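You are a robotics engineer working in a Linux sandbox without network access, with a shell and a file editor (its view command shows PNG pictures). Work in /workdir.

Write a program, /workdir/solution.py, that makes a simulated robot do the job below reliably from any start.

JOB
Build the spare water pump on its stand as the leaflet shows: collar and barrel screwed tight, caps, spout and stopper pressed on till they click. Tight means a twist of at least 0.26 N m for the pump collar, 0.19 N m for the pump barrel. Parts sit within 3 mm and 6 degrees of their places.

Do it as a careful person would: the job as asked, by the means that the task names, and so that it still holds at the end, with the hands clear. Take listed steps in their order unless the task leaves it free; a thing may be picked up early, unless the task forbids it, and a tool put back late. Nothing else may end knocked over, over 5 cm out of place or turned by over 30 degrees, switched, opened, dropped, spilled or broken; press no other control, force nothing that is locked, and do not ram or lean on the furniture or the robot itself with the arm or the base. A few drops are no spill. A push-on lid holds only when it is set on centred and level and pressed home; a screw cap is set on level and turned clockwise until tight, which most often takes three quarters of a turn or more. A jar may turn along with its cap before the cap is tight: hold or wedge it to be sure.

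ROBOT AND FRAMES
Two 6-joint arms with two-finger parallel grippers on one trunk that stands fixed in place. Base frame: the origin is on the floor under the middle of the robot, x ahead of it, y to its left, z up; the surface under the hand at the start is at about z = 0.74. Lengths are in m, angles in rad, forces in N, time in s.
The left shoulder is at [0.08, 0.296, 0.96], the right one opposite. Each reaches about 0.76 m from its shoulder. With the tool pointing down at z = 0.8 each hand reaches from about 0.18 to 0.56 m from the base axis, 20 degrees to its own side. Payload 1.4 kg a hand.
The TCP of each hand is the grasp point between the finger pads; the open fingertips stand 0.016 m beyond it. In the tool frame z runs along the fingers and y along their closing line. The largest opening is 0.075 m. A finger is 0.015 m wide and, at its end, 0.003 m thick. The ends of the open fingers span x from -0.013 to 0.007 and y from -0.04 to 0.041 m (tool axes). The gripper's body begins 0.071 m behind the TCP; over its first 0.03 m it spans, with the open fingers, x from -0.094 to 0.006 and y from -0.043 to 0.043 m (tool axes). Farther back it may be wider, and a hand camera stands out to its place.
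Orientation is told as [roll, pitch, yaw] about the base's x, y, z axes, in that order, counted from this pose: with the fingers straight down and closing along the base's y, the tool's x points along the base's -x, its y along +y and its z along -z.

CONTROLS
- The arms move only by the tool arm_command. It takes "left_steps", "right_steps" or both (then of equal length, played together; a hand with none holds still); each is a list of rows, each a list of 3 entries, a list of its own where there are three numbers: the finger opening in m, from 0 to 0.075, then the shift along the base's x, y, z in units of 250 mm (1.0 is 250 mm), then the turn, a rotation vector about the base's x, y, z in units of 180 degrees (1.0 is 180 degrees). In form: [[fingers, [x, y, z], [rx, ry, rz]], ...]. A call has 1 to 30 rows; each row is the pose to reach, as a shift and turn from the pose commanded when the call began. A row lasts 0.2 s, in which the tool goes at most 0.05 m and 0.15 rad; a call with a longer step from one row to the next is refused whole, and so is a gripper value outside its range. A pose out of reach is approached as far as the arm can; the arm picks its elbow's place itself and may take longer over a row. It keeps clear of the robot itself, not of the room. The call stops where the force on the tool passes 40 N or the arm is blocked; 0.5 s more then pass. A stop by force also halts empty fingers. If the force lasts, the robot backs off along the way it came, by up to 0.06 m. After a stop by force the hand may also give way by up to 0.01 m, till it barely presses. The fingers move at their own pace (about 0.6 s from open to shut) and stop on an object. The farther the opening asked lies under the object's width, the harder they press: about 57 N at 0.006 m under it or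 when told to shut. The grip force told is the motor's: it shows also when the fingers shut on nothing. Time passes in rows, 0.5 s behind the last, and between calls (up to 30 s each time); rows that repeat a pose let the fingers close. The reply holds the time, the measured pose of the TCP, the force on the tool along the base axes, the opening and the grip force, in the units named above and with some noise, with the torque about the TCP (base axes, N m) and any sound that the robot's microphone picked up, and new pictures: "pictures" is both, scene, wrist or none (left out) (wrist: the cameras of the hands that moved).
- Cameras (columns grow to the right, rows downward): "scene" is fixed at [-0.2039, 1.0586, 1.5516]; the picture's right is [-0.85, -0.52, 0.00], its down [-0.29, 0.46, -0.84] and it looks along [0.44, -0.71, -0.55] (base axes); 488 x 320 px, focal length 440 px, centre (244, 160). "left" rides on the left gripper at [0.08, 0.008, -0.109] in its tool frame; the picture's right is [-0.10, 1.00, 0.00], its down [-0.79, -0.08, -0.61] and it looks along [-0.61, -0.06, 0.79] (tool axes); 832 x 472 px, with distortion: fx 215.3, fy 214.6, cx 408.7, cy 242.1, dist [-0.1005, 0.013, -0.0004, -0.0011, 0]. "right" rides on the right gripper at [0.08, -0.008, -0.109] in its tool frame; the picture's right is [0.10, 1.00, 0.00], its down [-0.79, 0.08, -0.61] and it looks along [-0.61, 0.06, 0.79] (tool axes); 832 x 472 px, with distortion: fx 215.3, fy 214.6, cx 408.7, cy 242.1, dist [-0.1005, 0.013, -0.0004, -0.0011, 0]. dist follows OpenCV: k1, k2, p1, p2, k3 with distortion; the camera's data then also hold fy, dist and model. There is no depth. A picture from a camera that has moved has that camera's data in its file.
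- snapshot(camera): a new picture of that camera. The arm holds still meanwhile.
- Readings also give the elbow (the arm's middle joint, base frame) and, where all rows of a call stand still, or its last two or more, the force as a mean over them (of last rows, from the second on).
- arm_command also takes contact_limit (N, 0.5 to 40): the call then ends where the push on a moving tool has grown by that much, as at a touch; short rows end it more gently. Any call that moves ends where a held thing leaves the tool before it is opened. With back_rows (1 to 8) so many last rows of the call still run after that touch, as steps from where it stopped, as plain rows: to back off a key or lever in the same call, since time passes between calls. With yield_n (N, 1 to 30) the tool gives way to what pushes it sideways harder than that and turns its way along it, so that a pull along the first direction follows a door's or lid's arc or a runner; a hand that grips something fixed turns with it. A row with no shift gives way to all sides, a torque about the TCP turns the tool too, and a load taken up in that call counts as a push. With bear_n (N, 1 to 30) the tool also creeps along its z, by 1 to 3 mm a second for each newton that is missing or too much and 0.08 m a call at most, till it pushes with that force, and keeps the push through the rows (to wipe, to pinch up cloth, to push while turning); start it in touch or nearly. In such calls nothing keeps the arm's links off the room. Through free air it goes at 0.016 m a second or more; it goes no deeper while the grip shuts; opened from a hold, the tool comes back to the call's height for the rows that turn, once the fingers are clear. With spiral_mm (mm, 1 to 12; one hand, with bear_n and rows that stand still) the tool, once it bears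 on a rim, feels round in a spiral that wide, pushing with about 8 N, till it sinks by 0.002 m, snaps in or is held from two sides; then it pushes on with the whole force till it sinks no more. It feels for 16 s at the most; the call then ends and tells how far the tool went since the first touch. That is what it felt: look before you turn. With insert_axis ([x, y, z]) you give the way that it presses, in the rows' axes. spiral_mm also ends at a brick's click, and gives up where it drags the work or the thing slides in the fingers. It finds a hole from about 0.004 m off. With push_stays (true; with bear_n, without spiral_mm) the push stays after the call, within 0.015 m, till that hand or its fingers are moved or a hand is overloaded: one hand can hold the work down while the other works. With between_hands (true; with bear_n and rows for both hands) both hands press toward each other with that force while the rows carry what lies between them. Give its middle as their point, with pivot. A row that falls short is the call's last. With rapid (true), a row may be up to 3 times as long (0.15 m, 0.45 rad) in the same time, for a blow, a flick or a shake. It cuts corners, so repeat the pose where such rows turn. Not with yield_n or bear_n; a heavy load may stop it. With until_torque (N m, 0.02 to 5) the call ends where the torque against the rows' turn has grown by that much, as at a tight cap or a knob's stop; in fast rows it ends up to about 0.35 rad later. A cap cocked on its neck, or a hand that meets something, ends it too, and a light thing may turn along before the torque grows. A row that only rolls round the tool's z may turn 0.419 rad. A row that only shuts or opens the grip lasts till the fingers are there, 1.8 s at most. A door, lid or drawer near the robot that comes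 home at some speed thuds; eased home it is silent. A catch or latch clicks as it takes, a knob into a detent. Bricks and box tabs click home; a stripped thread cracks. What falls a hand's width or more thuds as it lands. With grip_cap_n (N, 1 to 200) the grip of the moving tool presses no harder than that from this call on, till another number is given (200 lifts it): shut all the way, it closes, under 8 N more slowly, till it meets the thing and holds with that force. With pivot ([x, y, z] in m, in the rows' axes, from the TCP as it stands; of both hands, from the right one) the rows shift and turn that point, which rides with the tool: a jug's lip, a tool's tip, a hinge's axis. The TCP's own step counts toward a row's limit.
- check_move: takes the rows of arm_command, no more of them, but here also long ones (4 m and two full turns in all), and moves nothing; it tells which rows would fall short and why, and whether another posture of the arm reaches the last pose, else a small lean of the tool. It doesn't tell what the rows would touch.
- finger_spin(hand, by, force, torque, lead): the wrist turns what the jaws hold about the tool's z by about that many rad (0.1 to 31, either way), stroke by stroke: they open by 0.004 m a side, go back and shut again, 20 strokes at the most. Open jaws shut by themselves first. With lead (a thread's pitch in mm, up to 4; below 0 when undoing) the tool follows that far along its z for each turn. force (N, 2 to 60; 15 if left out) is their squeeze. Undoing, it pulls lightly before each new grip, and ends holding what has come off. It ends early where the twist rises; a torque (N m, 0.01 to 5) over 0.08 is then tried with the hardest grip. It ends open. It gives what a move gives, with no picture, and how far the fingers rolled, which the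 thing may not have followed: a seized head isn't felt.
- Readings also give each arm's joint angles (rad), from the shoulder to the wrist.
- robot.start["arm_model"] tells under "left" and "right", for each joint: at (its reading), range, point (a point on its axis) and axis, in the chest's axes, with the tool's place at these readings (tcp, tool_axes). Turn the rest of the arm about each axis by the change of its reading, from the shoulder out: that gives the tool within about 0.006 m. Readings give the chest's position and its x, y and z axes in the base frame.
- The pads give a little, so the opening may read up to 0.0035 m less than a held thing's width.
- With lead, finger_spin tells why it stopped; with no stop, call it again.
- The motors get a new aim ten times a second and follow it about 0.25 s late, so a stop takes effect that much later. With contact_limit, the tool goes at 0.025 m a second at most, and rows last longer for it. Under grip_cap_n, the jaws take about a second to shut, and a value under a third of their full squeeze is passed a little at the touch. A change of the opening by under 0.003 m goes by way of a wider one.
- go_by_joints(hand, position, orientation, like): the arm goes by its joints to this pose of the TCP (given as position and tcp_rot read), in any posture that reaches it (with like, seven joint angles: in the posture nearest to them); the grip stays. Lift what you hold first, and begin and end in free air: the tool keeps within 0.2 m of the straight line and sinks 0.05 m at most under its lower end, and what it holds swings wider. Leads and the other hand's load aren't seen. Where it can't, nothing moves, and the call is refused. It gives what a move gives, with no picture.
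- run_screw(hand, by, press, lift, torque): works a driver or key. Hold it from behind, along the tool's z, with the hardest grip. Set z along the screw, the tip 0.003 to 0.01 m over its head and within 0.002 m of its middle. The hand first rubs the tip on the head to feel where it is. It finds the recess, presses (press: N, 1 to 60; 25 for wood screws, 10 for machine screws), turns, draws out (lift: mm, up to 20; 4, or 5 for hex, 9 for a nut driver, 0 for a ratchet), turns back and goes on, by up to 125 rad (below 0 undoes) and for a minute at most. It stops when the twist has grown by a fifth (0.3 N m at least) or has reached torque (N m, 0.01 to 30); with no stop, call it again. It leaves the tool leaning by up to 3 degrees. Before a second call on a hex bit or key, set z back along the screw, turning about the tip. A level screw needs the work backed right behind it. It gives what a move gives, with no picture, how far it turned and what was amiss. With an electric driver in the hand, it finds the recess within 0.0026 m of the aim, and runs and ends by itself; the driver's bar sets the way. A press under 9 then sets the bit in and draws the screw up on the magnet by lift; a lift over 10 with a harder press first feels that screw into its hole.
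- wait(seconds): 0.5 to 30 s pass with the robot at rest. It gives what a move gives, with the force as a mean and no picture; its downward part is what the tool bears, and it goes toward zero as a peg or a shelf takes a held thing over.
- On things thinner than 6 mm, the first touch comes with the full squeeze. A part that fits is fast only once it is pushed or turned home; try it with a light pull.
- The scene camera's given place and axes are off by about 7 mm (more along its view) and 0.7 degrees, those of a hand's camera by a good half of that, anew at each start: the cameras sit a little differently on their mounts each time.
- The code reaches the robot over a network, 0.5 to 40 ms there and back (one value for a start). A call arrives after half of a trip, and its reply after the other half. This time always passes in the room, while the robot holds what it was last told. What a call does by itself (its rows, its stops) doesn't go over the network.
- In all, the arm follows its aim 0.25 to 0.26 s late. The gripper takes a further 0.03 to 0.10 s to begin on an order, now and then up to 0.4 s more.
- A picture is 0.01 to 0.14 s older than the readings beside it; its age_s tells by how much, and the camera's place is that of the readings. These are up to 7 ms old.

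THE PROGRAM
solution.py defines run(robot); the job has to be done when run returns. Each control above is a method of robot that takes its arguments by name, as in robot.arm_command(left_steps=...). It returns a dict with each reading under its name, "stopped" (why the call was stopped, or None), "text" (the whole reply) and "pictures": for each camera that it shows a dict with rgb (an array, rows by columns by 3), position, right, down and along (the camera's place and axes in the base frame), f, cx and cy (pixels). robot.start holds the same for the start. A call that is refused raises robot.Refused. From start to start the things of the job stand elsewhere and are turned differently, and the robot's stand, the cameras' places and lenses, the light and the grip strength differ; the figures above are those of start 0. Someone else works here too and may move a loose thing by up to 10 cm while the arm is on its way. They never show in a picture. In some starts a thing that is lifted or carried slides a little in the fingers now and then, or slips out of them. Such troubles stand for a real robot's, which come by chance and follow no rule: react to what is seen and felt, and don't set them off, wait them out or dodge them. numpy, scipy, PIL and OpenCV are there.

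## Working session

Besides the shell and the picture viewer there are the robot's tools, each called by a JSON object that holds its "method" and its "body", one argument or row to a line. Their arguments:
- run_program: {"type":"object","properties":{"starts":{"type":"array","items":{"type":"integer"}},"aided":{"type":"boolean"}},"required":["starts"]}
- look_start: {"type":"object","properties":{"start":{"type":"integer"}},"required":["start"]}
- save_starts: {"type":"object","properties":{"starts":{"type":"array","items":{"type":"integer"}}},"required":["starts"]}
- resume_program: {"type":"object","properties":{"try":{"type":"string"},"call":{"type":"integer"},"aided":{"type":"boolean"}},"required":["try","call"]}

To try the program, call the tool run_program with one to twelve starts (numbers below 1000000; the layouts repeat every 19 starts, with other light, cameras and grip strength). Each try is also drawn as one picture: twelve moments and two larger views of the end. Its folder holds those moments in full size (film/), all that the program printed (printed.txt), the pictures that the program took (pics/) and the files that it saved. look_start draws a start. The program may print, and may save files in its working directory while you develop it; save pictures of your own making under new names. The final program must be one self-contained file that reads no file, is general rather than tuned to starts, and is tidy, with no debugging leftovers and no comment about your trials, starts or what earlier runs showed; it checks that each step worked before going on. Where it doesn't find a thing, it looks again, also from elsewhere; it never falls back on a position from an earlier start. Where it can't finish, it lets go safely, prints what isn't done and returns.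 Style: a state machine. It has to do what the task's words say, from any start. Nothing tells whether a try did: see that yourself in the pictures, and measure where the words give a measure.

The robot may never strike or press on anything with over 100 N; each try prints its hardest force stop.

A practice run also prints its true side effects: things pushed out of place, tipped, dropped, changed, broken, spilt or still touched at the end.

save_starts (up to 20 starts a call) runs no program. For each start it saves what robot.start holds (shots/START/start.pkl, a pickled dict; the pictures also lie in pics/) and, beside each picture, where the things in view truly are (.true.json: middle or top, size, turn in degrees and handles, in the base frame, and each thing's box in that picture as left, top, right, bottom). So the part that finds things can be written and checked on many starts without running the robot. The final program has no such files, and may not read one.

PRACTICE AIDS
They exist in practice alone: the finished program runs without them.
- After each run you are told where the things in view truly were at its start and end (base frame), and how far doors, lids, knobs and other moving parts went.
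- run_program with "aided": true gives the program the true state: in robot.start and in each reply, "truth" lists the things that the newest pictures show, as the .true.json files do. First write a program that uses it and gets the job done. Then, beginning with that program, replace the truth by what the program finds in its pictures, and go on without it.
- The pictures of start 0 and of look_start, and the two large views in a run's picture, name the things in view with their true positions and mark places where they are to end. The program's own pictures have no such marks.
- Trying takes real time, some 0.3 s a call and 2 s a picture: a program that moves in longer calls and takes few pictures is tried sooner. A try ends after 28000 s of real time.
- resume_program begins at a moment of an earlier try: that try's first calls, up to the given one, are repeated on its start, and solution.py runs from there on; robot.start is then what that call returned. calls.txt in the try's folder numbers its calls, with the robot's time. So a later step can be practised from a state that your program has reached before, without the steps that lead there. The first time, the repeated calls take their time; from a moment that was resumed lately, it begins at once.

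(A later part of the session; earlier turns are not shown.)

```bash
cd /workdir; ls; ls src dev runs; wc -l src/* dev/*.py; cat src/10_geometry.py
```

```text
dev
pics
runs
shots
solution.py
src
start0
tab.py
v
dev:
__pycache__
basic.py
cal1.pkl
cal1.py
cal2.pkl
cal2.py
cal3.py
cam.py
fitter.py
id1.py
id2.py
kin.py
plot.py
shapes.py
truth.py

runs:
002_start1
003_start0
004_start0
005_start0
006_start0
008_start0
009_start0
010_start0
010_start1

src:
10_geometry.py
30_vision.py
40_arm.py
  195 src/10_geometry.py
  271 src/30_vision.py
  107 src/40_arm.py
   23 dev/basic.py
   51 dev/cal1.py
   47 dev/cal2.py
   41 dev/cal3.py
   18 dev/cam.py
  115 dev/fitter.py
   23 dev/id1.py
   15 dev/id2.py
   36 dev/kin.py
   17 dev/plot.py
   34 dev/shapes.py
    7 dev/truth.py
 1000 total
import os

for _name in ("OMP_NUM_THREADS", "OPENBLAS_NUM_THREADS"):
    os.environ.setdefault(_name, "1")

import cv2
import numpy as np
from scipy.spatial import ConvexHull

MM = 0.001
DEG = np.pi / 180
UP = np.array([0.0, 0.0, 1.0])


# ---------------------------------------------------------------- poses

def turn(w):
    return cv2.Rodrigues(np.asarray(w, float))[0]


def rotvec(R):
    w = np.array([R[2, 1] - R[1, 2], R[0, 2] - R[2, 0], R[1, 0] - R[0, 1]]) / 2
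    sine, cosine = np.linalg.norm(w), (np.trace(R) - 1) / 2
    if cosine < -0.99:
        return cv2.Rodrigues(np.ascontiguousarray(R))[0].ravel()
    return w * np.arctan2(sine, cosine) / max(sine, 1e-12)


def pose(R=None, t=(0, 0, 0)):
    T = np.eye(4)
    if R is not None:
        T[:3, :3] = R
    T[:3, 3] = t
    return T


def shift(x=0.0, y=0.0, z=0.0):
    return pose(t=(x, y, z))


def inverse(T):
    return pose(T[:3, :3].T, -T[:3, :3].T @ T[:3, 3])


def carry(T, points):
    return np.asarray(points, float) @ T[:3, :3].T + T[:3, 3]


def about(point, w):
    """The motion that turns by the rotation vector w about a point."""
    R = turn(w)
    return pose(R, point - R @ point)


def unit(v):
    return v / np.maximum(np.linalg.norm(v, axis=-1, keepdims=True), 1e-12)


def swing(a, b):
    """The shortest rotation vector that takes direction a to direction b."""
    w = np.cross(a, b)
    return unit(w) * np.arctan2(np.linalg.norm(w), np.dot(a, b))


def wrap(angle):
    return (angle + np.pi) % (2 * np.pi) - np.pi


def heading(v):
    return np.arctan2(v[1], v[0])


def tilt(T):
    return np.arccos(np.clip(T[2, 2], -1, 1))


def adjoint(T):
    """Takes a small motion (shift, turn) in the frame T to the base frame."""
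    A = np.zeros((6, 6))
    A[:3, :3] = A[3:, 3:] = T[:3, :3]
    A[:3, 3:] = np.cross(T[:3, 3], T[:3, :3].T).T
    return A


def hand_axes(yaw, pitch=0.0, roll=0.0):
    """Tool axes in the robot's roll, pitch and yaw; a negative pitch points the fingers ahead."""
    return turn([0, 0, yaw]) @ turn([0, pitch, 0]) @ turn([roll, 0, 0]) @ np.diag([-1.0, 1, -1])


# ---------------------------------------------------------------- solids

class Lathe:
    """A turned solid. The profile (r, z in mm) runs outward along the foot, up, and back in."""

    def __init__(self, profile, place=None, rims=True, tint=None):
        self.corners = np.array(profile, float) * MM
        self.sides = np.roll(self.corners, -1, 0) - self.corners
        self.normals = unit(self.sides[:, ::-1] * [1, -1])
        self.place = np.eye(4) if place is None else place
        self.rims, self.tint = rims, tint
        r, z = self.corners.T
        self.hull = carry(self.place, [(x * r.max(), y * r.max(), h) for x in (-1, 1) for y in (-1, 1)
                                       for h in (z.min(), z.max())])

    def contour(self, eye, step):
        """Points, tangents and outward directions of the edges seen from eye, unhidden or not."""
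        eye = carry(inverse(self.place), eye)
        reach, bearing = np.hypot(eye[0], eye[1]) + 1e-9, heading(eye)
        found = [np.zeros((0, 7))]
        for i, (r, z) in enumerate(self.corners):
            before, after = self.normals[i - 1], self.normals[i]
            bend = np.arctan2(before[0] * after[1] - before[1] * after[0], before @ after)
            if self.rims and r > 0.1 * MM and bend > 0.05:
                a = np.linspace(0, 2 * np.pi, max(12, int(2 * np.pi * r / step)), endpoint=False)
                seen = [n[0] * (reach * np.cos(a - bearing) - r) + n[1] * (eye[2] - z) > 0
                        for n in (before, after)]
                crease = seen[0] & seen[1] & (bend > 1.2) & (before[0] + after[0] < 0)
                out = before + after
                rows = np.column_stack([a, r + 0 * a, z + 0 * a, 0 * a, 0 * a, out[0] + 0 * a,
                                        np.where(crease, 0, out[1])])
                found.append(rows[(seen[0] != seen[1]) | crease])
            count = int(round(np.linalg.norm(self.sides[i]) / step))
            if after[0] > 0.1 and count:
                cosine = (after[0] * r + after[1] * (z - eye[2])) / (after[0] * reach)
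                if abs(cosine) < 1:
                    line = self.corners[i] + (np.arange(count)[:, None] + 0.5) / count * self.sides[i]
                    for a in (bearing + np.arccos(cosine), bearing - np.arccos(cosine)):
                        found.append(np.column_stack([np.full(count, a), line,
                                                      np.tile([*self.sides[i], *after], (count, 1))]))
        rows = np.vstack(found)
        radial = np.column_stack([np.cos(rows[:, 0]), np.sin(rows[:, 0]), 0 * rows[:, 0]])
        points, along, out = (radial * rows[:, k:k + 1] + UP * rows[:, k + 1:k + 2] for k in (1, 3, 5))
        along = np.where(along.any(1)[:, None], unit(along), np.cross(UP, radial))
        R = self.place[:3, :3]
        return carry(self.place, points), along @ R.T, out @ R.T

    def hit(self, start, way):
        """How far each ray goes before it meets the surface."""
        p, d = carry(inverse(self.place), start), way @ self.place[:3, :3]
        dd, pd, pp = ((u[:, :2] * v[:, :2]).sum(1)[:, None] for u, v in ((d, d), (p, d), (p, p)))
        (r, z), (dr, dz) = self.corners.T, self.sides.T
        with np.errstate(all="ignore"):
            level = (z - p[:, 2:]) / d[:, 2:]
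            radius = np.sqrt(dd * level ** 2 + 2 * pd * level + pp)
            hits = [np.where((dz == 0) & ((radius - r) * (radius - r - dr) < 0), level, np.inf)]
            u, w = r + dr / dz * (p[:, 2:] - z), dr / dz * d[:, 2:]
            a, b = dd - w * w, pd - u * w
            root = np.sqrt(b * b - a * (pp - u * u))
            for t in ((-b - root) / a, (-b + root) / a):
                share = (p[:, 2:] + t * d[:, 2:] - z) / dz
                hits.append(np.where((share > 0) & (share < 1) & (r + dr / 2 > 0), t, np.inf))
        hits = np.hstack(hits)
        return np.where(hits > 0.6 * MM, hits, np.inf).min(1)


class Block:
    """A convex solid given by its corners in mm."""

    def __init__(self, corners, tint=None, spacing=1):
        self.hull = np.array(corners, float) * MM
        hull = ConvexHull(self.hull)
        self.planes, self.tint, self.spacing = hull.equations, tint, spacing
        self.edges = [(np.delete(hull.simplices[i], k), i, j) for i, row in enumerate(hull.neighbors)
                      for k, j in enumerate(row) if i < j]

    def contour(self, eye, step):
        seen = self.planes[:, :3] @ eye + self.planes[:, 3] > 0
        found = [np.zeros((0, 9))]
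        for ends, i, j in self.edges:
            a, b = self.hull[ends]
            count = int(np.linalg.norm(b - a) / step / self.spacing)
            if seen[i] != seen[j] and count:
                line = a + (np.arange(count)[:, None] + 0.5) / count * (b - a)
                out = self.planes[i, :3] + self.planes[j, :3]
                found.append(np.hstack([line, np.tile([*unit(b - a), *out], (count, 1))]))
        return np.split(np.vstack(found), 3, axis=1)

    def hit(self, start, way):
        outside, rate = start @ self.planes[:, :3].T + self.planes[:, 3], way @ self.planes[:, :3].T
        t = -outside / np.where(np.abs(rate) < 1e-9, 1e-9, rate)
        enter = np.where(rate <= -1e-9, t, 0).max(1)
        leave = np.where(rate > -1e-9, t, np.inf).min(1)
        return np.where(leave > enter + 0.6 * MM, enter, np.inf)


def slab(x, y, height, **options):
    return Block([(i * x, j * y, z) for i in (-1, 1) for j in (-1, 1) for z in (0, height)], **options)


def pipe(path, radius):
    """Short cylinders along a path (mm)."""
    path = np.array(path, float)
    return [Lathe([(0, 0), (radius, 0), (radius, length), (0, length)],
                  pose(turn(swing(UP, unit(b - a))), a * MM), rims=False)
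            for a, b in zip(path, path[1:]) for length in [np.linalg.norm(b - a)]]
```

```bash
cd /workdir; cat src/30_vision.py src/40_arm.py
```

```text
# ---------------------------------------------------------------- estimation

class Belief:
    """A Kalman filter over the poses of all frames and the errors of both arms."""

    def __init__(self):
        self.spread = np.zeros((0, 0))
        self.members = []

    def add(self, member, sigma):
        size = len(self.spread)
        member.belief, member.slot = self, slice(size, size + len(sigma))
        self.members.append(member)
        self.spread = np.pad(self.spread, (0, len(sigma)))
        self.forget(member, sigma)

    def forget(self, member, sigma):
        self.spread[member.slot, :] = self.spread[:, member.slot] = 0
        self.loosen(member, sigma)

    def loosen(self, member, sigma):
        self.spread[member.slot, member.slot] += np.diag(np.square(sigma))

    def nudge(self, step):
        for member in self.members:
            member.nudge(step[member.slot])

    def solve(self, information, pull, moved):
        """The total change of the state, given evidence taken after a change of `moved`."""
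        system = np.eye(len(moved)) + information @ self.spread
        return self.spread @ np.linalg.solve(system, pull + information @ moved)

    def learn(self, information):
        spread = np.linalg.solve(np.eye(len(self.spread)) + self.spread @ information, self.spread)
        self.spread = (spread + spread.T) / 2


def doubt(across, along=None, lean=0.0, spin=0.0):
    """Standard deviations of a frame (mm, degrees): across and along its z, leaning, spinning."""
    along = across if along is None else along
    return np.array([across * MM, across * MM, along * MM, lean * DEG, lean * DEG, spin * DEG])


class Frame:
    """A pose in the belief, relative to a parent frame or to the base."""

    def __init__(self, belief, parent=None, local=None, sigma=np.zeros(6)):
        self.parent, self.local = parent, np.eye(4) if local is None else local
        belief.add(self, sigma)

    def put(self, parent, local, sigma):
        self.parent, self.local = parent, local
        self.belief.forget(self, sigma)

    def attach(self, parent, sigma):
        """Give the frame a new parent without moving it."""
        self.put(parent, inverse(parent.pose()) @ self.pose() if parent else self.pose(), sigma)

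    def nudge(self, step):
        self.local = self.local @ pose(turn(step[3:]), step[:3])

    def pose(self):
        return self.parent.pose() @ self.local if self.parent else self.local

    def place(self):
        return self.pose()[:3, 3]

    def rates(self):
        """How the frame moves in the base frame as the belief's state changes."""
        rates = self.parent.rates() if self.parent else np.zeros((6, len(self.belief.spread)))
        rates[:, self.slot] += adjoint(self.pose())
        return rates


class Body(Frame):
    """A frame with a shape and a colour."""

    def __init__(self, belief, name, solids, tint, parent=None):
        super().__init__(belief, parent)
        self.name, self.tint, self.known = name, tint, False
        self.shape(solids)

    def shape(self, solids):
        self.solids = solids
        corners = np.vstack([solid.hull for solid in solids])
        self.middle = (corners.min(0) + corners.max(0)) / 2
        self.size = np.linalg.norm(corners - self.middle, axis=1).max()


# ---------------------------------------------------------------- pictures

class Outline:
    """Visible edge points of a body: in space, in the picture, their normals and colour weights."""

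    def __init__(self, points, pixels, normals, tints, total):
        self.points, self.pixels, self.normals, self.tints, self.total = points, pixels, normals, tints, total

    def __len__(self):
        return len(self.points)


class View:
    """One picture and the frame of the camera that took it."""

    MARGIN = 64

    def __init__(self, picture, camera):
        self.image = picture["rgb"].astype(np.float32)
        self.camera = camera
        self.focal = np.array([picture["f"], picture.get("fy", picture["f"])])
        self.centre = np.array([picture["cx"], picture["cy"]])
        self.lens = np.array(picture.get("dist", np.zeros(5)), float)
        self.slopes = {}

    def local_pixels(self, p):
        x, y = (p[..., k] / np.maximum(p[..., 2], MM) for k in (0, 1))
        k1, k2, p1, p2, _ = self.lens
        r2 = x * x + y * y
        k = 1 + k1 * r2 + k2 * r2 * r2
        return np.stack([x * k + 2 * p1 * x * y + p2 * (r2 + 2 * x * x),
                         y * k + p1 * (r2 + 2 * y * y) + 2 * p2 * x * y], -1) * self.focal + self.centre

    def pixels(self, points):
        return self.local_pixels(carry(inverse(self.camera.pose()), points))

    def covers(self, points, border=5):
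        p = carry(inverse(self.camera.pose()), points)
        pixels = self.local_pixels(p)
        inside = ((pixels > border) & (pixels < np.array(self.image.shape[1::-1]) - 1 - border)).all(-1)
        return inside & (p[..., 2] > 0.02) & (np.hypot(p[..., 0], p[..., 1]) < 2.2 * p[..., 2])

    def colours(self, pixels, image=None):
        pixels = pixels.astype(np.float32)
        return cv2.remap(self.image if image is None else image, pixels[..., 0], pixels[..., 1],
                         cv2.INTER_CUBIC, borderMode=cv2.BORDER_REPLICATE)

    def hidden(self, points, bodies):
        """Which points lie behind any of the bodies."""
        way = self.camera.place() - points
        length = np.linalg.norm(way, axis=1)
        way, hidden = unit(way), np.zeros(len(points), bool)
        for body in bodies:
            T = body.pose()
            offset = carry(T, body.middle) - points
            nearest = np.clip((offset * way).sum(1), 0, length)[:, None] * way
            near = (np.linalg.norm(offset - nearest, axis=1) < body.size) & ~hidden
            if near.any():
                start, ray = carry(inverse(T), points[near]), way[near] @ T[:3, :3]
                hidden[near] = np.min([solid.hit(start, ray) for solid in body.solids], axis=0) < length[near]
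        return hidden

    def outline(self, body, others=(), spacing=2.5):
        T, eye = body.pose(), self.camera.place()
        step = spacing * max(np.linalg.norm(carry(T, body.middle) - eye), 0.08) / self.focal[0]
        pieces = [solid.contour(carry(inverse(T), eye), step) for solid in body.solids]
        tints = np.vstack([np.tile(body.tint if solid.tint is None else solid.tint, (len(piece[0]), 1))
                           for solid, piece in zip(body.solids, pieces)])
        points, along, out = (np.vstack(column) @ T[:3, :3].T for column in zip(*pieces))
        points += T[:3, 3]
        keep = ~self.hidden(points, [body])
        total = keep.sum()
        keep &= self.covers(points) & (np.linalg.norm(np.cross(along, unit(eye - points)), axis=1) > 0.25)
        keep[keep] = ~self.hidden(points[keep], [other for other in others if other is not body])
        points, along, out = points[keep], along[keep], out[keep]
        pixels = self.pixels(points)
        normals = unit(self.pixels(points + 1e-4 * along) - pixels)[:, ::-1] * [1, -1]
        normals *= np.sign(((self.pixels(points + 1e-4 * out) - pixels) * normals).sum(1))[:, None]
        return Outline(points, pixels, normals, tints[keep], total)

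    def edges(self, outline, reach):
        """For each outline point the offset (pixels) and strength of the likeliest edge along its normal."""
        steps = np.arange(-reach - 1, reach + 1.01, 0.5)
        across = steps[None, :, None] * outline.normals[:, None]
        sideways = outline.normals[:, ::-1] * [1, -1]
        colours = sum(self.colours((outline.pixels + k * sideways)[:, None] + across) for k in (-1, 0, 1)) / 3
        level = (colours * outline.tints[:, None]).sum(2)
        fall = level[:, :-2] - level[:, 2:]
        fall = np.maximum(fall, -0.15 * fall)
        peak = (fall[:, 1:-1] >= fall[:, :-2]) & (fall[:, 1:-1] >= fall[:, 2:])
        merit = peak * np.sqrt(fall[:, 1:-1]) * np.exp(-0.5 * (steps[2:-2] / (0.8 * reach)) ** 2)
        best, rows = merit.argmax(1) + 1, np.arange(len(outline))
        a, b, c = (fall[rows, best + k] for k in (-1, 0, 1))
        offset = steps[1:-1][best] + np.clip(0.25 * (a - c) / np.minimum(a - 2 * b + c, -1e-6), -0.25, 0.25)
        return offset, b * (merit.max(1) > 0)

    def slope(self, tint):
        """The direction in which a tint fades, at each pixel; short where there is no clear edge."""
        if tint not in self.slopes:
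            level = cv2.GaussianBlur(self.image @ np.float32(tint), (0, 0), 0.8)
            slope = np.dstack([cv2.Sobel(level, -1, 1, 0), cv2.Sobel(level, -1, 0, 1)]) / -8
            slope /= np.sqrt((slope ** 2).sum(2, keepdims=True) + 3.0 ** 2)
            self.slopes[tint] = np.pad(slope, [(self.MARGIN,) * 2] * 2 + [(0, 0)])
        return self.slopes[tint]

    def matches(self, outline, reach):
        """How well the outline fits the picture (up to 1) for each shift of up to `reach` pixels."""
        score = np.zeros((2 * reach + 1,) * 2, np.float32)
        pick = np.unique(np.linspace(0, len(outline) - 1, 150).astype(int))
        for (u, v), normal, tint in zip(np.rint(outline.pixels[pick]).astype(int) + self.MARGIN,
                                        outline.normals[pick].astype(np.float32), outline.tints[pick]):
            window = self.slope(tuple(tint))[v - reach:v + reach + 1, u - reach:u + reach + 1]
            score += np.maximum(window @ normal, 0) ** 3
        return score / len(pick)

    def levers(self, points, directions):
        """Pixels that each point goes along its direction for a small motion in the base frame."""
        pixels = self.pixels(points)
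        gain = np.stack([((self.pixels(points + 1e-6 * axis) - pixels) * directions).sum(1) / 1e-6
                         for axis in np.eye(3)], 1)
        return np.hstack([gain, np.cross(points, gain)])

    def relative_rates(self, body):
        return body.rates() - self.camera.rates()

    def locate(self, body, others, least=0.25):
        """Look for the body's outline as far off as the belief allows, and move the belief there."""
        outline = self.outline(body, others)
        if len(outline) < max(12, 0.2 * outline.total):
            return None
        belief = body.belief
        rates = self.levers(np.tile(outline.points.mean(0), (2, 1)), np.eye(2)) @ self.relative_rates(body)
        spread = rates @ belief.spread @ rates.T + np.eye(2)
        reach = int(min(self.MARGIN, 3.5 * np.sqrt(spread.diagonal().max()) + 1))
        shifts = np.dstack(np.meshgrid(*[np.arange(-reach, reach + 1)] * 2))
        distance = (shifts @ np.linalg.inv(spread) * shifts).sum(2)
        score = self.matches(outline, reach)
        best = np.unravel_index((score - 0.008 * distance).argmax(), score.shape)
        if score[best] < least:
            return False
        if reach > 6:
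            information = rates.T @ rates / 1.5 ** 2
            belief.nudge(belief.solve(information, rates.T @ shifts[best] / 1.5 ** 2, np.zeros(rates.shape[1])))
            belief.learn(information)
        return True

    def evidence(self, body, others, reach):
        """What the edges near the body's outline say: information, pull, and the share that agrees."""
        outline = self.outline(body, others)
        if len(outline) < 8:
            return 0, 0, 0.0
        offset, strength = self.edges(outline, reach)
        weight = np.minimum(strength / 15, 1) ** 2 / (1 + (offset / (0.3 * reach)) ** 2) ** 2 / 0.5 ** 2
        middle = outline.points.mean(0)
        rates = adjoint(pose(t=-middle)) @ self.relative_rates(body)
        levers = np.column_stack([self.levers(outline.points, outline.normals) @ adjoint(pose(t=middle)),
                                  np.ones(len(outline))])
        information, pull = levers.T @ (levers * weight[:, None]), levers.T @ (weight * offset)
        # No outline is trusted beyond a slight shift, turn and swelling of all its edges.
        blur = 0.15 * np.linalg.norm(middle - self.camera.place()) / self.focal[0]
        slack = np.array([blur] * 3 + [max(0.1 * DEG, blur / body.size)] * 3 + [0.15]) ** 2
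        damp = np.linalg.inv(np.eye(7) + information * slack)
        agreed = np.mean((np.abs(offset) < 1) & (strength > 4))
        return rates.T @ (damp @ information)[:6, :6] @ rates, rates.T @ (damp @ pull)[:6], agreed

    def fit(self, bodies, others):
        """Bring the belief in line with the bodies' outlines; tells how much of each agrees."""
        belief = self.camera.belief
        moved, agreed = np.zeros(len(belief.spread)), {}
        for reach in (4, 3, 2.5, 2, 1.5):
            information, pull = np.zeros_like(belief.spread), np.zeros_like(moved)
            for body in bodies:
                more, harder, agreed[body] = self.evidence(body, others, reach)
                if reach > 2 or agreed[body] > 0.35:
                    information, pull = information + more, pull + harder
            total = belief.solve(information, pull, moved)
            belief.nudge(total - moved)
            moved = total
        belief.learn(information)
        return agreed


# ---------------------------------------------------------------- arms

class Kinematics:
    """Closed-form kinematics of one arm. Joints: base, shoulder, elbow, wrist pitch, wrist yaw, roll."""

    UPPER, FORE, CRANK, WRIST, HAND, OFFSET = 0.264, 0.2523, 0.2402, 0.0741, 0.166, 0.044

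    def __init__(self, model, chest):
        self.sign = -model["axis"][0][2]
        self.base = np.array([*model["point"][0][:2], model["point"][1][2]]) + chest
        self.low, self.high = np.delete(np.array(model["range"]), 2, 0).T
        self.low[2] = self.CRANK + 0.1

    def plane(self, base_angle):
        a = -self.sign * base_angle
        out, side = np.array([np.cos(a), np.sin(a), 0]), np.array([-np.sin(a), np.cos(a), 0])
        return side, lambda lean: np.sin(lean) * out + np.cos(lean) * UP

    def chain(self, q):
        """A point on each joint's axis, the axes, and the pose of the tool."""
        side, way = self.plane(q[0])
        shoulder = self.base + 0.02 * way(np.pi / 2)
        elbow = shoulder + self.UPPER * way(q[1])
        wrist = elbow + self.FORE * way(q[1] + q[2] - self.CRANK)
        lean, yaw = q[1] + q[2] + q[3], self.sign * (q[4] - np.pi / 2)
        knuckle = wrist + self.WRIST * way(lean)
        z = way(lean) * np.cos(yaw) + side * np.sin(yaw)
        x = turn(-self.sign * q[5] * z) @ way(lean + np.pi / 2)
        tool = pose(np.column_stack([x, np.cross(z, x), z]), knuckle + self.HAND * z + self.OFFSET * x)
        axes = [-self.sign * UP, side, side, side, -self.sign * way(lean + np.pi / 2), -self.sign * z]
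        return np.array([self.base, shoulder, elbow, wrist, knuckle, knuckle]), np.array(axes), tool

    def forward(self, q):
        return self.chain(q)[2]

    def joints(self, T):
        """Joint angles for a pose of the tool; beyond its reach the arm is stretched toward it."""
        x, z = T[:3, 0], T[:3, 2]
        knuckle = T[:3, 3] - self.HAND * z - self.OFFSET * x - self.base
        base = -self.sign * heading(knuckle)
        side, way = self.plane(base)
        lean = np.arctan2(z @ way(np.pi / 2), z[2]) % (2 * np.pi)
        wrist = knuckle - self.WRIST * way(lean)
        out, up = wrist @ way(np.pi / 2) - 0.02, wrist[2]
        bend = np.arccos(np.clip((out ** 2 + up ** 2 - self.UPPER ** 2 - self.FORE ** 2)
                                 / (2 * self.UPPER * self.FORE), -1, 1))
        shoulder = np.arctan2(out, up) - np.arctan2(self.FORE * np.sin(bend), self.UPPER + self.FORE * np.cos(bend))
        front = way(lean + np.pi / 2)
        return np.array([base, shoulder, bend + self.CRANK, lean - shoulder - bend - self.CRANK,
                         np.pi / 2 + self.sign * np.arcsin(np.clip(z @ side, -1, 1)),
                         -self.sign * np.arctan2(x @ np.cross(z, front), x @ front)])

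    def room(self, T):
        """How far (rad) the nearest joint is from its end at this pose; negative if out of reach."""
        q = self.joints(T)
        return min((q - self.low).min(), (self.high - q).min())


class ArmError:
    """Where the tool truly is for given readings: a skewed mount, joint offsets and sag, all learned."""

    SIGMA = np.array([0.01] * 3 + [0.025] * 2 + [0.02, 0.025, 0.025, 0.05, 0.05, 0.04] + [0.001, 0.002, 0.005, 0.02])
    MASSES = (1.5, 1.0, 0.5, 0.9)

    def __init__(self, belief, kinematics):
        self.kinematics, self.values = kinematics, np.zeros(len(self.SIGMA))
        self.read = self.cached = None
        belief.add(self, self.SIGMA)

    def nudge(self, step):
        self.values, self.cached = self.values + step, None

    def note(self, read):
        self.read, self.cached = read, None

    def correct(self, read):
        """The true pose for a pose as read, and how it moves with each error."""
        points, axes, tool = self.kinematics.chain(self.kinematics.joints(read))
        weights = [(points[1] + points[2]) / 2, (points[2] + points[3]) / 2, points[4], points[4] + 0.07 * tool[:3, 2]]
        sag = np.array([sum(-9.8 * mass * np.cross(at - points[j], UP) @ axes[j]
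                            for mass, at in zip(self.MASSES[j - 1:], weights[j - 1:])) for j in (1, 2, 3, 4)])
        angles = self.values[3:11] + np.r_[0, 0, 0, sag * self.values[11:], 0]
        motion, twists = pose(t=self.values[:3]), []
        for point, axis, angle in zip([points[0], points[0], *points], [*np.eye(3)[:2], *axes], angles):
            moved = motion[:3, :3] @ axis
            twists.append(np.r_[np.cross(carry(motion, point), moved), moved])
            motion = motion @ about(point, axis * angle)
        twists = np.array(twists).T
        return motion @ read, np.hstack([np.eye(6)[:, :3], twists, twists[:, 3:7] * sag])

    def reading_for(self, true):
        read = true
        for _ in range(5):
            read = read @ inverse(self.correct(read)[0]) @ true
        return read

    def pose(self):
        self.cached = self.cached or self.correct(self.read)
        return self.cached[0]

    def rates(self):
        self.pose()
        rates = np.zeros((6, len(self.belief.spread)))
        rates[:, self.slot] = self.cached[1]
        return rates
```

```bash
cd /workdir; cat dev/basic.py dev/kin.py dev/truth.py dev/cam.py dev/shapes.py dev/plot.py; cat solution.py
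```

```text
from kin import *
np.set_printoptions(precision=4,suppress=True,linewidth=200)
class Arm:
    def __init__(s,robot,side):
        s.r=robot; s.side=side; s.g=0.075; s.take(robot.start); s.p=s.mp.copy(); s.R=s.mR.copy()
    def take(s,o):
        s.o=o; s.mp=np.array(o[s.side+'_position']); s.mR=rpy(o[s.side+'_tcp_rot'])
    def go(s,p,R,g=None,step=0.04,quiet=False,hold=0,**kw):
        g=s.g if g is None else g; s.g=g
        p=np.array(p,float)
        if margin(s.side,p,R)<0.02: print('UNREACHABLE',p,ik(s.side,p,R)); return None
        while True:
            d=p-s.p; w=logm(R@s.R.T)
            n=max(1,int(np.ceil(max(np.linalg.norm(d)/step,np.linalg.norm(w)/0.13))))
            m=min(n,30-hold)
            rows=[[g,list(d*(i+1)/n/0.25),list(w*(i+1)/n/np.pi)] for i in range(m)]
            rows+=[rows[-1]]*hold
            o=s.r.arm_command(**{s.side+'_steps':rows},**(kw if m==n else {k:v for k,v in kw.items() if k!='pictures'}))
            s.p=s.p+d*m/n; s.R=rv(w*m/n)@s.R; s.take(o)
            if o['stopped']: s.p=s.mp.copy(); s.R=s.mR.copy(); break
            if m==n: break
        if not quiet: print(s.side,'cmd',s.p,'got',o[s.side+'_position'],o[s.side+'_tcp_rot'],o[s.side+'_contact_force'],o[s.side+'_finger_gap'],o['stopped'])
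        return o
import numpy as np
from scipy.spatial.transform import Rotation as Rot
R0=np.diag([-1.,1.,-1.])
def rpy(v): return Rot.from_euler('xyz',v).as_matrix()@R0
def torpy(R): return Rot.from_matrix(R@R0.T).as_euler('xyz')
def rv(w): return Rot.from_rotvec(w).as_matrix()
def logm(R): return Rot.from_matrix(R).as_rotvec()
SG={'left':1.,'right':-1.}
L1,L2,OFF,L3,L4,LX=0.264,0.2523,0.2402,0.0741,0.166,0.044
LO=np.array([-2.583,-1.536,0.035,-1.536,0.035,-2.059]);HI=np.array([3.019,2.059,3.054,1.536,3.107,2.059])
def fk(side,q):
    s=SG[side]; a=-s*q[0]
    e=np.array([np.cos(a),np.sin(a),0]);n=np.array([-np.sin(a),np.cos(a),0]);z=np.array([0,0,1.])
    d=lambda t:np.sin(t)*e+np.cos(t)*z
    P2=np.array([0.06,0.3*s,0.96])+0.02*e;P3=P2+L1*d(q[1]);P4=P3+L2*d(q[1]+q[2]-OFF)
    phi=q[1]+q[2]+q[3];u=d(phi);W=P4+L3*u
    dl=s*(q[4]-np.pi/2)
    tz=u*np.cos(dl)+n*np.sin(dl); x0=d(phi+np.pi/2); y0=np.cross(tz,x0)
    r=-s*q[5]
    tx=x0*np.cos(r)+y0*np.sin(r)
    return W+L4*tz+LX*tx,np.column_stack([tx,np.cross(tz,tx),tz])
def ik(side,p,R):
    s=SG[side];tz=R[:,2];W=np.array(p)-L4*tz-LX*R[:,0]-np.array([0.06,0.3*s,0.96])
    a=np.arctan2(W[1],W[0]);e=np.array([np.cos(a),np.sin(a),0]);n=np.array([-np.sin(a),np.cos(a),0]);z=np.array([0,0,1.])
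    dl=np.arcsin(np.clip(tz@n,-1,1));phi=np.arctan2(tz@e,tz[2])%(2*np.pi)
    r=W@e-0.02-L3*np.sin(phi);h=W[2]-L3*np.cos(phi);D=np.hypot(r,h)
    c=(D*D-L1*L1-L2*L2)/(2*L1*L2)
    if abs(c)>1: return None
    b=np.arccos(c);q1=np.arctan2(r,h)-np.arctan2(L2*np.sin(b),L1+L2*np.cos(b));q2=b+OFF
    x0=np.sin(phi+np.pi/2)*e+np.cos(phi+np.pi/2)*z;y0=np.cross(tz,x0)
    return np.array([-s*a,q1,q2,phi-q1-q2,np.pi/2+s*dl,-s*np.arctan2(R[:,0]@y0,R[:,0]@x0)])
def margin(side,p,R):
    q=ik(side,p,R)
    if q is None: return -1
    m=np.minimum(q-LO,HI-q); m[2]=min(m[2],q[2]-OFF-0.05)
    return m.min()
import json,pickle,numpy as np
def truth(s):
    T={}
    for c in ['scene','right','left']:
        for t in json.load(open(f'/workdir/shots/{s}/pics/000_{c}.true.json'))['things']: T.setdefault(t['name'],t)
    return T
def start(s): return pickle.load(open(f'/workdir/shots/{s}/start.pkl','rb'))
import numpy as np, cv2
def KD(p): return np.array([[p['f'],0,p['cx']],[0,p.get('fy',p['f']),p['cy']],[0,0,1.]]),np.array(p.get('dist',np.zeros(5)),float)
def CR(p):
    C=np.column_stack([p['right'],p['down'],p['along']]); u,s,vt=np.linalg.svd(C); return u@vt
def proj(p,X,C=None,t=None):
    C=CR(p) if C is None else C; t=p['position'] if t is None else t
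    Y=(np.asarray(X,float)-t)@C
    x=Y[...,0]/Y[...,2];y=Y[...,1]/Y[...,2];K,D=KD(p);r2=x*x+y*y
    k=1+D[0]*r2+D[1]*r2*r2
    return np.stack([K[0,0]*(x*k+2*D[2]*x*y+D[3]*(r2+2*x*x))+K[0,2],K[1,1]*(y*k+D[2]*(r2+2*y*y)+2*D[3]*x*y)+K[1,2]],-1)
def lookat(p,X,half,n=300,gain=1.5):
    """virtual pinhole view toward X, world-up upright"""
    C=CR(p);d=np.array(X)-p['position'];D_=np.linalg.norm(d);z=d/D_
    up=np.array([0,0,1.]) if abs(z[2])<0.98 else C[:,1]
    x=np.cross(z,up);x/=np.linalg.norm(x);y=np.cross(z,x);V=np.column_stack([x,y,z])
    f=n/2*D_/half;Kn=np.array([[f,0,n/2],[0,f,n/2],[0,0,1]]);K,D=KD(p)
    m1,m2=cv2.initUndistortRectifyMap(K,D,V.T@C,Kn,(n,n),cv2.CV_32FC1)
    return np.clip(cv2.remap(p['rgb'],m1,m2,cv2.INTER_CUBIC)*gain,0,255).astype(np.uint8)
from fitter import *
P0=dict(
 stand=dict(hx=70,hy=60,bh=10,r0=21.5,zf0=62,zf1=66,rf=28,r1=23.5,ri=18.5,h=90,c=1),
 seal=dict(r=23.5,ri=12.3,h=11,t=3,rp=18),
 tube=dict(rt=7,zf0=69,zf1=72,rf=13.5,rh=10.5,ri=7.3,h=84,c=0.8),
 pin=dict(r=6.5,h=18,c=0.8),
 spring=dict(r=16.5,ri=14,h=35,c=0.8),
 bellows=dict(r=20,h=40,c=1.5),
 plunger=dict(rf=23.5,hf=8,r=16.5,h=40,c=0.8),
 collar=dict(r=28.5,h0=20,r1=24.5,ri=22,h=28,zf=19,rb=7.5,x1=-38,ro1=8.5,ri1=5.8,z10=15,z11=32,x2=39,ro2=6.5,ri2=4,z20=18,z21=34,c=1),
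 vcap=dict(r=13.5,h=23,ri=2.5,c=1),
 barrel=dict(r=27.5,ri=17.3,h=50,c=1.2),
 pcap=dict(r=21.5,h=17.5,c=2.5),
 stopper=dict(r=7,h=24,hs=9,rs=3.7,c=1.2),
 board=dict(hx=410,hy=160,bh=9),
)
NAMES={'pump stand':'stand','neck seal':'seal','dip tube':'tube','valve pin':'pin','coil spring':'spring','pump bellows':'bellows','pump plunger':'plunger','pump collar':'collar','valve cap':'vcap','pump barrel':'barrel','push cap':'pcap','vent stopper':'stopper','pump board':'board'}
def make(n,p):
    from types import SimpleNamespace
    p=SimpleNamespace(**p)
    if n=='stand': return [Lathe([(p.ri,p.bh),(p.r0,p.bh),(p.r0,p.zf0),(p.rf,p.zf0),(p.rf,p.zf1),(p.r1,p.zf1),(p.r1,p.h-p.c),(p.r1-p.c,p.h),(p.ri,p.h)],skip=(0,)),Slab(p.hx,p.hy,0,p.bh)]
    if n=='seal': return [Lathe([(p.ri,0),(p.rp-2,0),(p.rp,p.h-p.t),(p.r,p.h-p.t),(p.r,p.h),(p.ri,p.h)])]
    if n=='tube': return [Lathe([(0,0),(p.rt,0),(p.rt,p.zf0),(p.rf,p.zf0),(p.rf,p.zf1),(p.rh,p.zf1),(p.rh,p.h-p.c),(p.rh-p.c,p.h),(p.ri,p.h),(p.ri,p.h-10),(0,p.h-10)])]
    if n in('pin','bellows','pcap'): return [Lathe([(0,0),(p.r,0),(p.r,p.h-p.c),(p.r-p.c,p.h),(0,p.h)])]
    if n=='spring': return [Lathe([(p.ri,0),(p.r,0),(p.r,p.h-p.c),(p.r-p.c,p.h),(p.ri,p.h)])]
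    if n=='plunger': return [Lathe([(0,0),(p.rf,0),(p.rf,p.hf),(p.r,p.hf),(p.r,p.h-p.c),(p.r-p.c,p.h),(0,p.h)])]
    if n=='collar': return [Lathe([(24,0),(p.r,0),(p.r,p.h0-p.c),(p.r-p.c,p.h0),(p.r1,p.h0),(p.r1,p.h),(p.ri,p.h),(p.ri,p.zf),(p.rb,p.zf),(p.rb,p.zf-3),(24,p.zf-3)],skip=(9,)),
        Lathe([(0,p.z10),(p.ro1,p.z10),(p.ro1,p.z11),(p.ri1,p.z11),(p.ri1,p.z10+2),(0,p.z10+2)],T_(t=[0,p.x1/1000,0])),Lathe([(0,p.z20),(p.ro2,p.z20),(p.ro2,p.z21),(p.ri2,p.z21),(p.ri2,p.z20+2),(0,p.z20+2)],T_(t=[0,p.x2/1000,0]))]
    if n=='vcap': return [Lathe([(0,0),(p.r,0),(p.r,p.h-p.c),(p.r-p.c,p.h),(p.ri,p.h),(p.ri,p.h-10),(0,p.h-10)])]
    if n=='barrel': return [Lathe([(25,0),(p.r,0),(p.r,p.h-p.c),(p.r-p.c,p.h),(p.ri,p.h),(p.ri,p.h-3),(25,p.h-3)],skip=(0,5))]
    if n=='stopper': return [Lathe([(0,0),(p.rs,0),(p.rs,p.hs),(p.r,p.hs),(p.r,p.h-p.c),(p.r-p.c,p.h),(0,p.h)])]
    if n=='board': return [Slab(p.hx,p.hy,0,p.bh)]
def bodies(truth,P=P0):
    return {NAMES[t['name']]:Body(NAMES[t['name']],make(NAMES[t['name']],P[NAMES[t['name']]]),T_(Rz(np.radians(t['yaw'])),[*t['centre'][:2],t['foot_top_z'][0]])) for t in truth if t['name'] in NAMES}
import numpy as np,cv2
def panel(series,w=600,h=450,title='',lim=None):
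    im=np.full((h,w,3),255,np.uint8);X=np.concatenate([s[0] for s in series]);Y=np.concatenate([s[1] for s in series])
    x0,x1,y0,y1=lim or (X.min(),X.max(),Y.min(),Y.max());cols=[(220,0,0),(0,140,0),(0,0,230),(200,140,0),(150,0,150),(0,160,160),(90,90,90)]
    f=lambda x,y:(int(40+(x-x0)/(x1-x0+1e-12)*(w-50)),int(h-25-(y-y0)/(y1-y0+1e-12)*(h-50)))
    for t in np.linspace(0,1,6):
        x=x0+t*(x1-x0);y=y0+t*(y1-y0);cv2.line(im,f(x,y0),f(x,y1),(225,)*3);cv2.line(im,f(x0,y),f(x1,y),(225,)*3)
        cv2.putText(im,'%.3g'%x,(f(x,y0)[0]-12,h-8),0,0.4,(0,0,0));cv2.putText(im,'%.3g'%y,(0,f(x0,y)[1]),0,0.4,(0,0,0))
    for k,s in enumerate(series):
        P=[f(a,b) for a,b in zip(s[0],s[1])]
        for p in P: cv2.circle(im,p,2,cols[k%7],-1)
        if len(s)<3:
            for a,b in zip(P,P[1:]): cv2.line(im,a,b,cols[k%7])
    cv2.putText(im,title,(50,16),0,0.55,(0,0,0));return im
def save(ps,n,path='/workdir/v/a.png'):
    while len(ps)%n: ps.append(ps[0]*0)
    cv2.imwrite(path,np.vstack([np.hstack(ps[i:i+n]) for i in range(0,len(ps),n)])[...,::-1])
import sys,pickle; sys.path.insert(0,'/workdir/dev')
from basic import *
def run(robot):
    L=Arm(robot,'left'); Rr=Arm(robot,'right')
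    Rr.go([0.25,-0.4,0.98],R0)
    log=[]
    def path(qs,tag,**kw):
        rows=[]
        for q in qs:
            p,R=fk('left',q); rows.append([0.075,list((p-L.p)/0.25),list(logm(R@L.R.T)/np.pi)])
        o=robot.arm_command(left_steps=rows,**kw); L.p,L.R=p,R
        log.append(dict(tag=tag,qc=np.array(q),o={k:v for k,v in o.items() if k not in('pictures','truth')}))
    q0=ik('left',[0.40,0.15,0.93],rpy([0,-0.18,-0.4]))
    L.go(*fk('left',q0))
    sg=np.array([1,1,-1,1,1,1.])
    for d in list(np.arange(0,0.06,0.0015))+list(np.arange(0.06,-0.02,-0.0015))+list(np.arange(-0.02,0.05,0.0015)): path([q0+sg*d],'ramp')
    rng=np.random.default_rng(0)
    for k in range(20):
        q=q0+rng.uniform(-0.02,0.02,6)
        path([q],'plain')
        A=np.array([0.006,0.02,0.02,0.018,0.016,0.012])*np.array([1,1,-1,1,1,1])
        path([q+A*(-1)**(i//2)*(1-(i//2)/6) for i in range(12)]+[q],'wiggle')
    pickle.dump(log,open('log.pkl','wb'))
```

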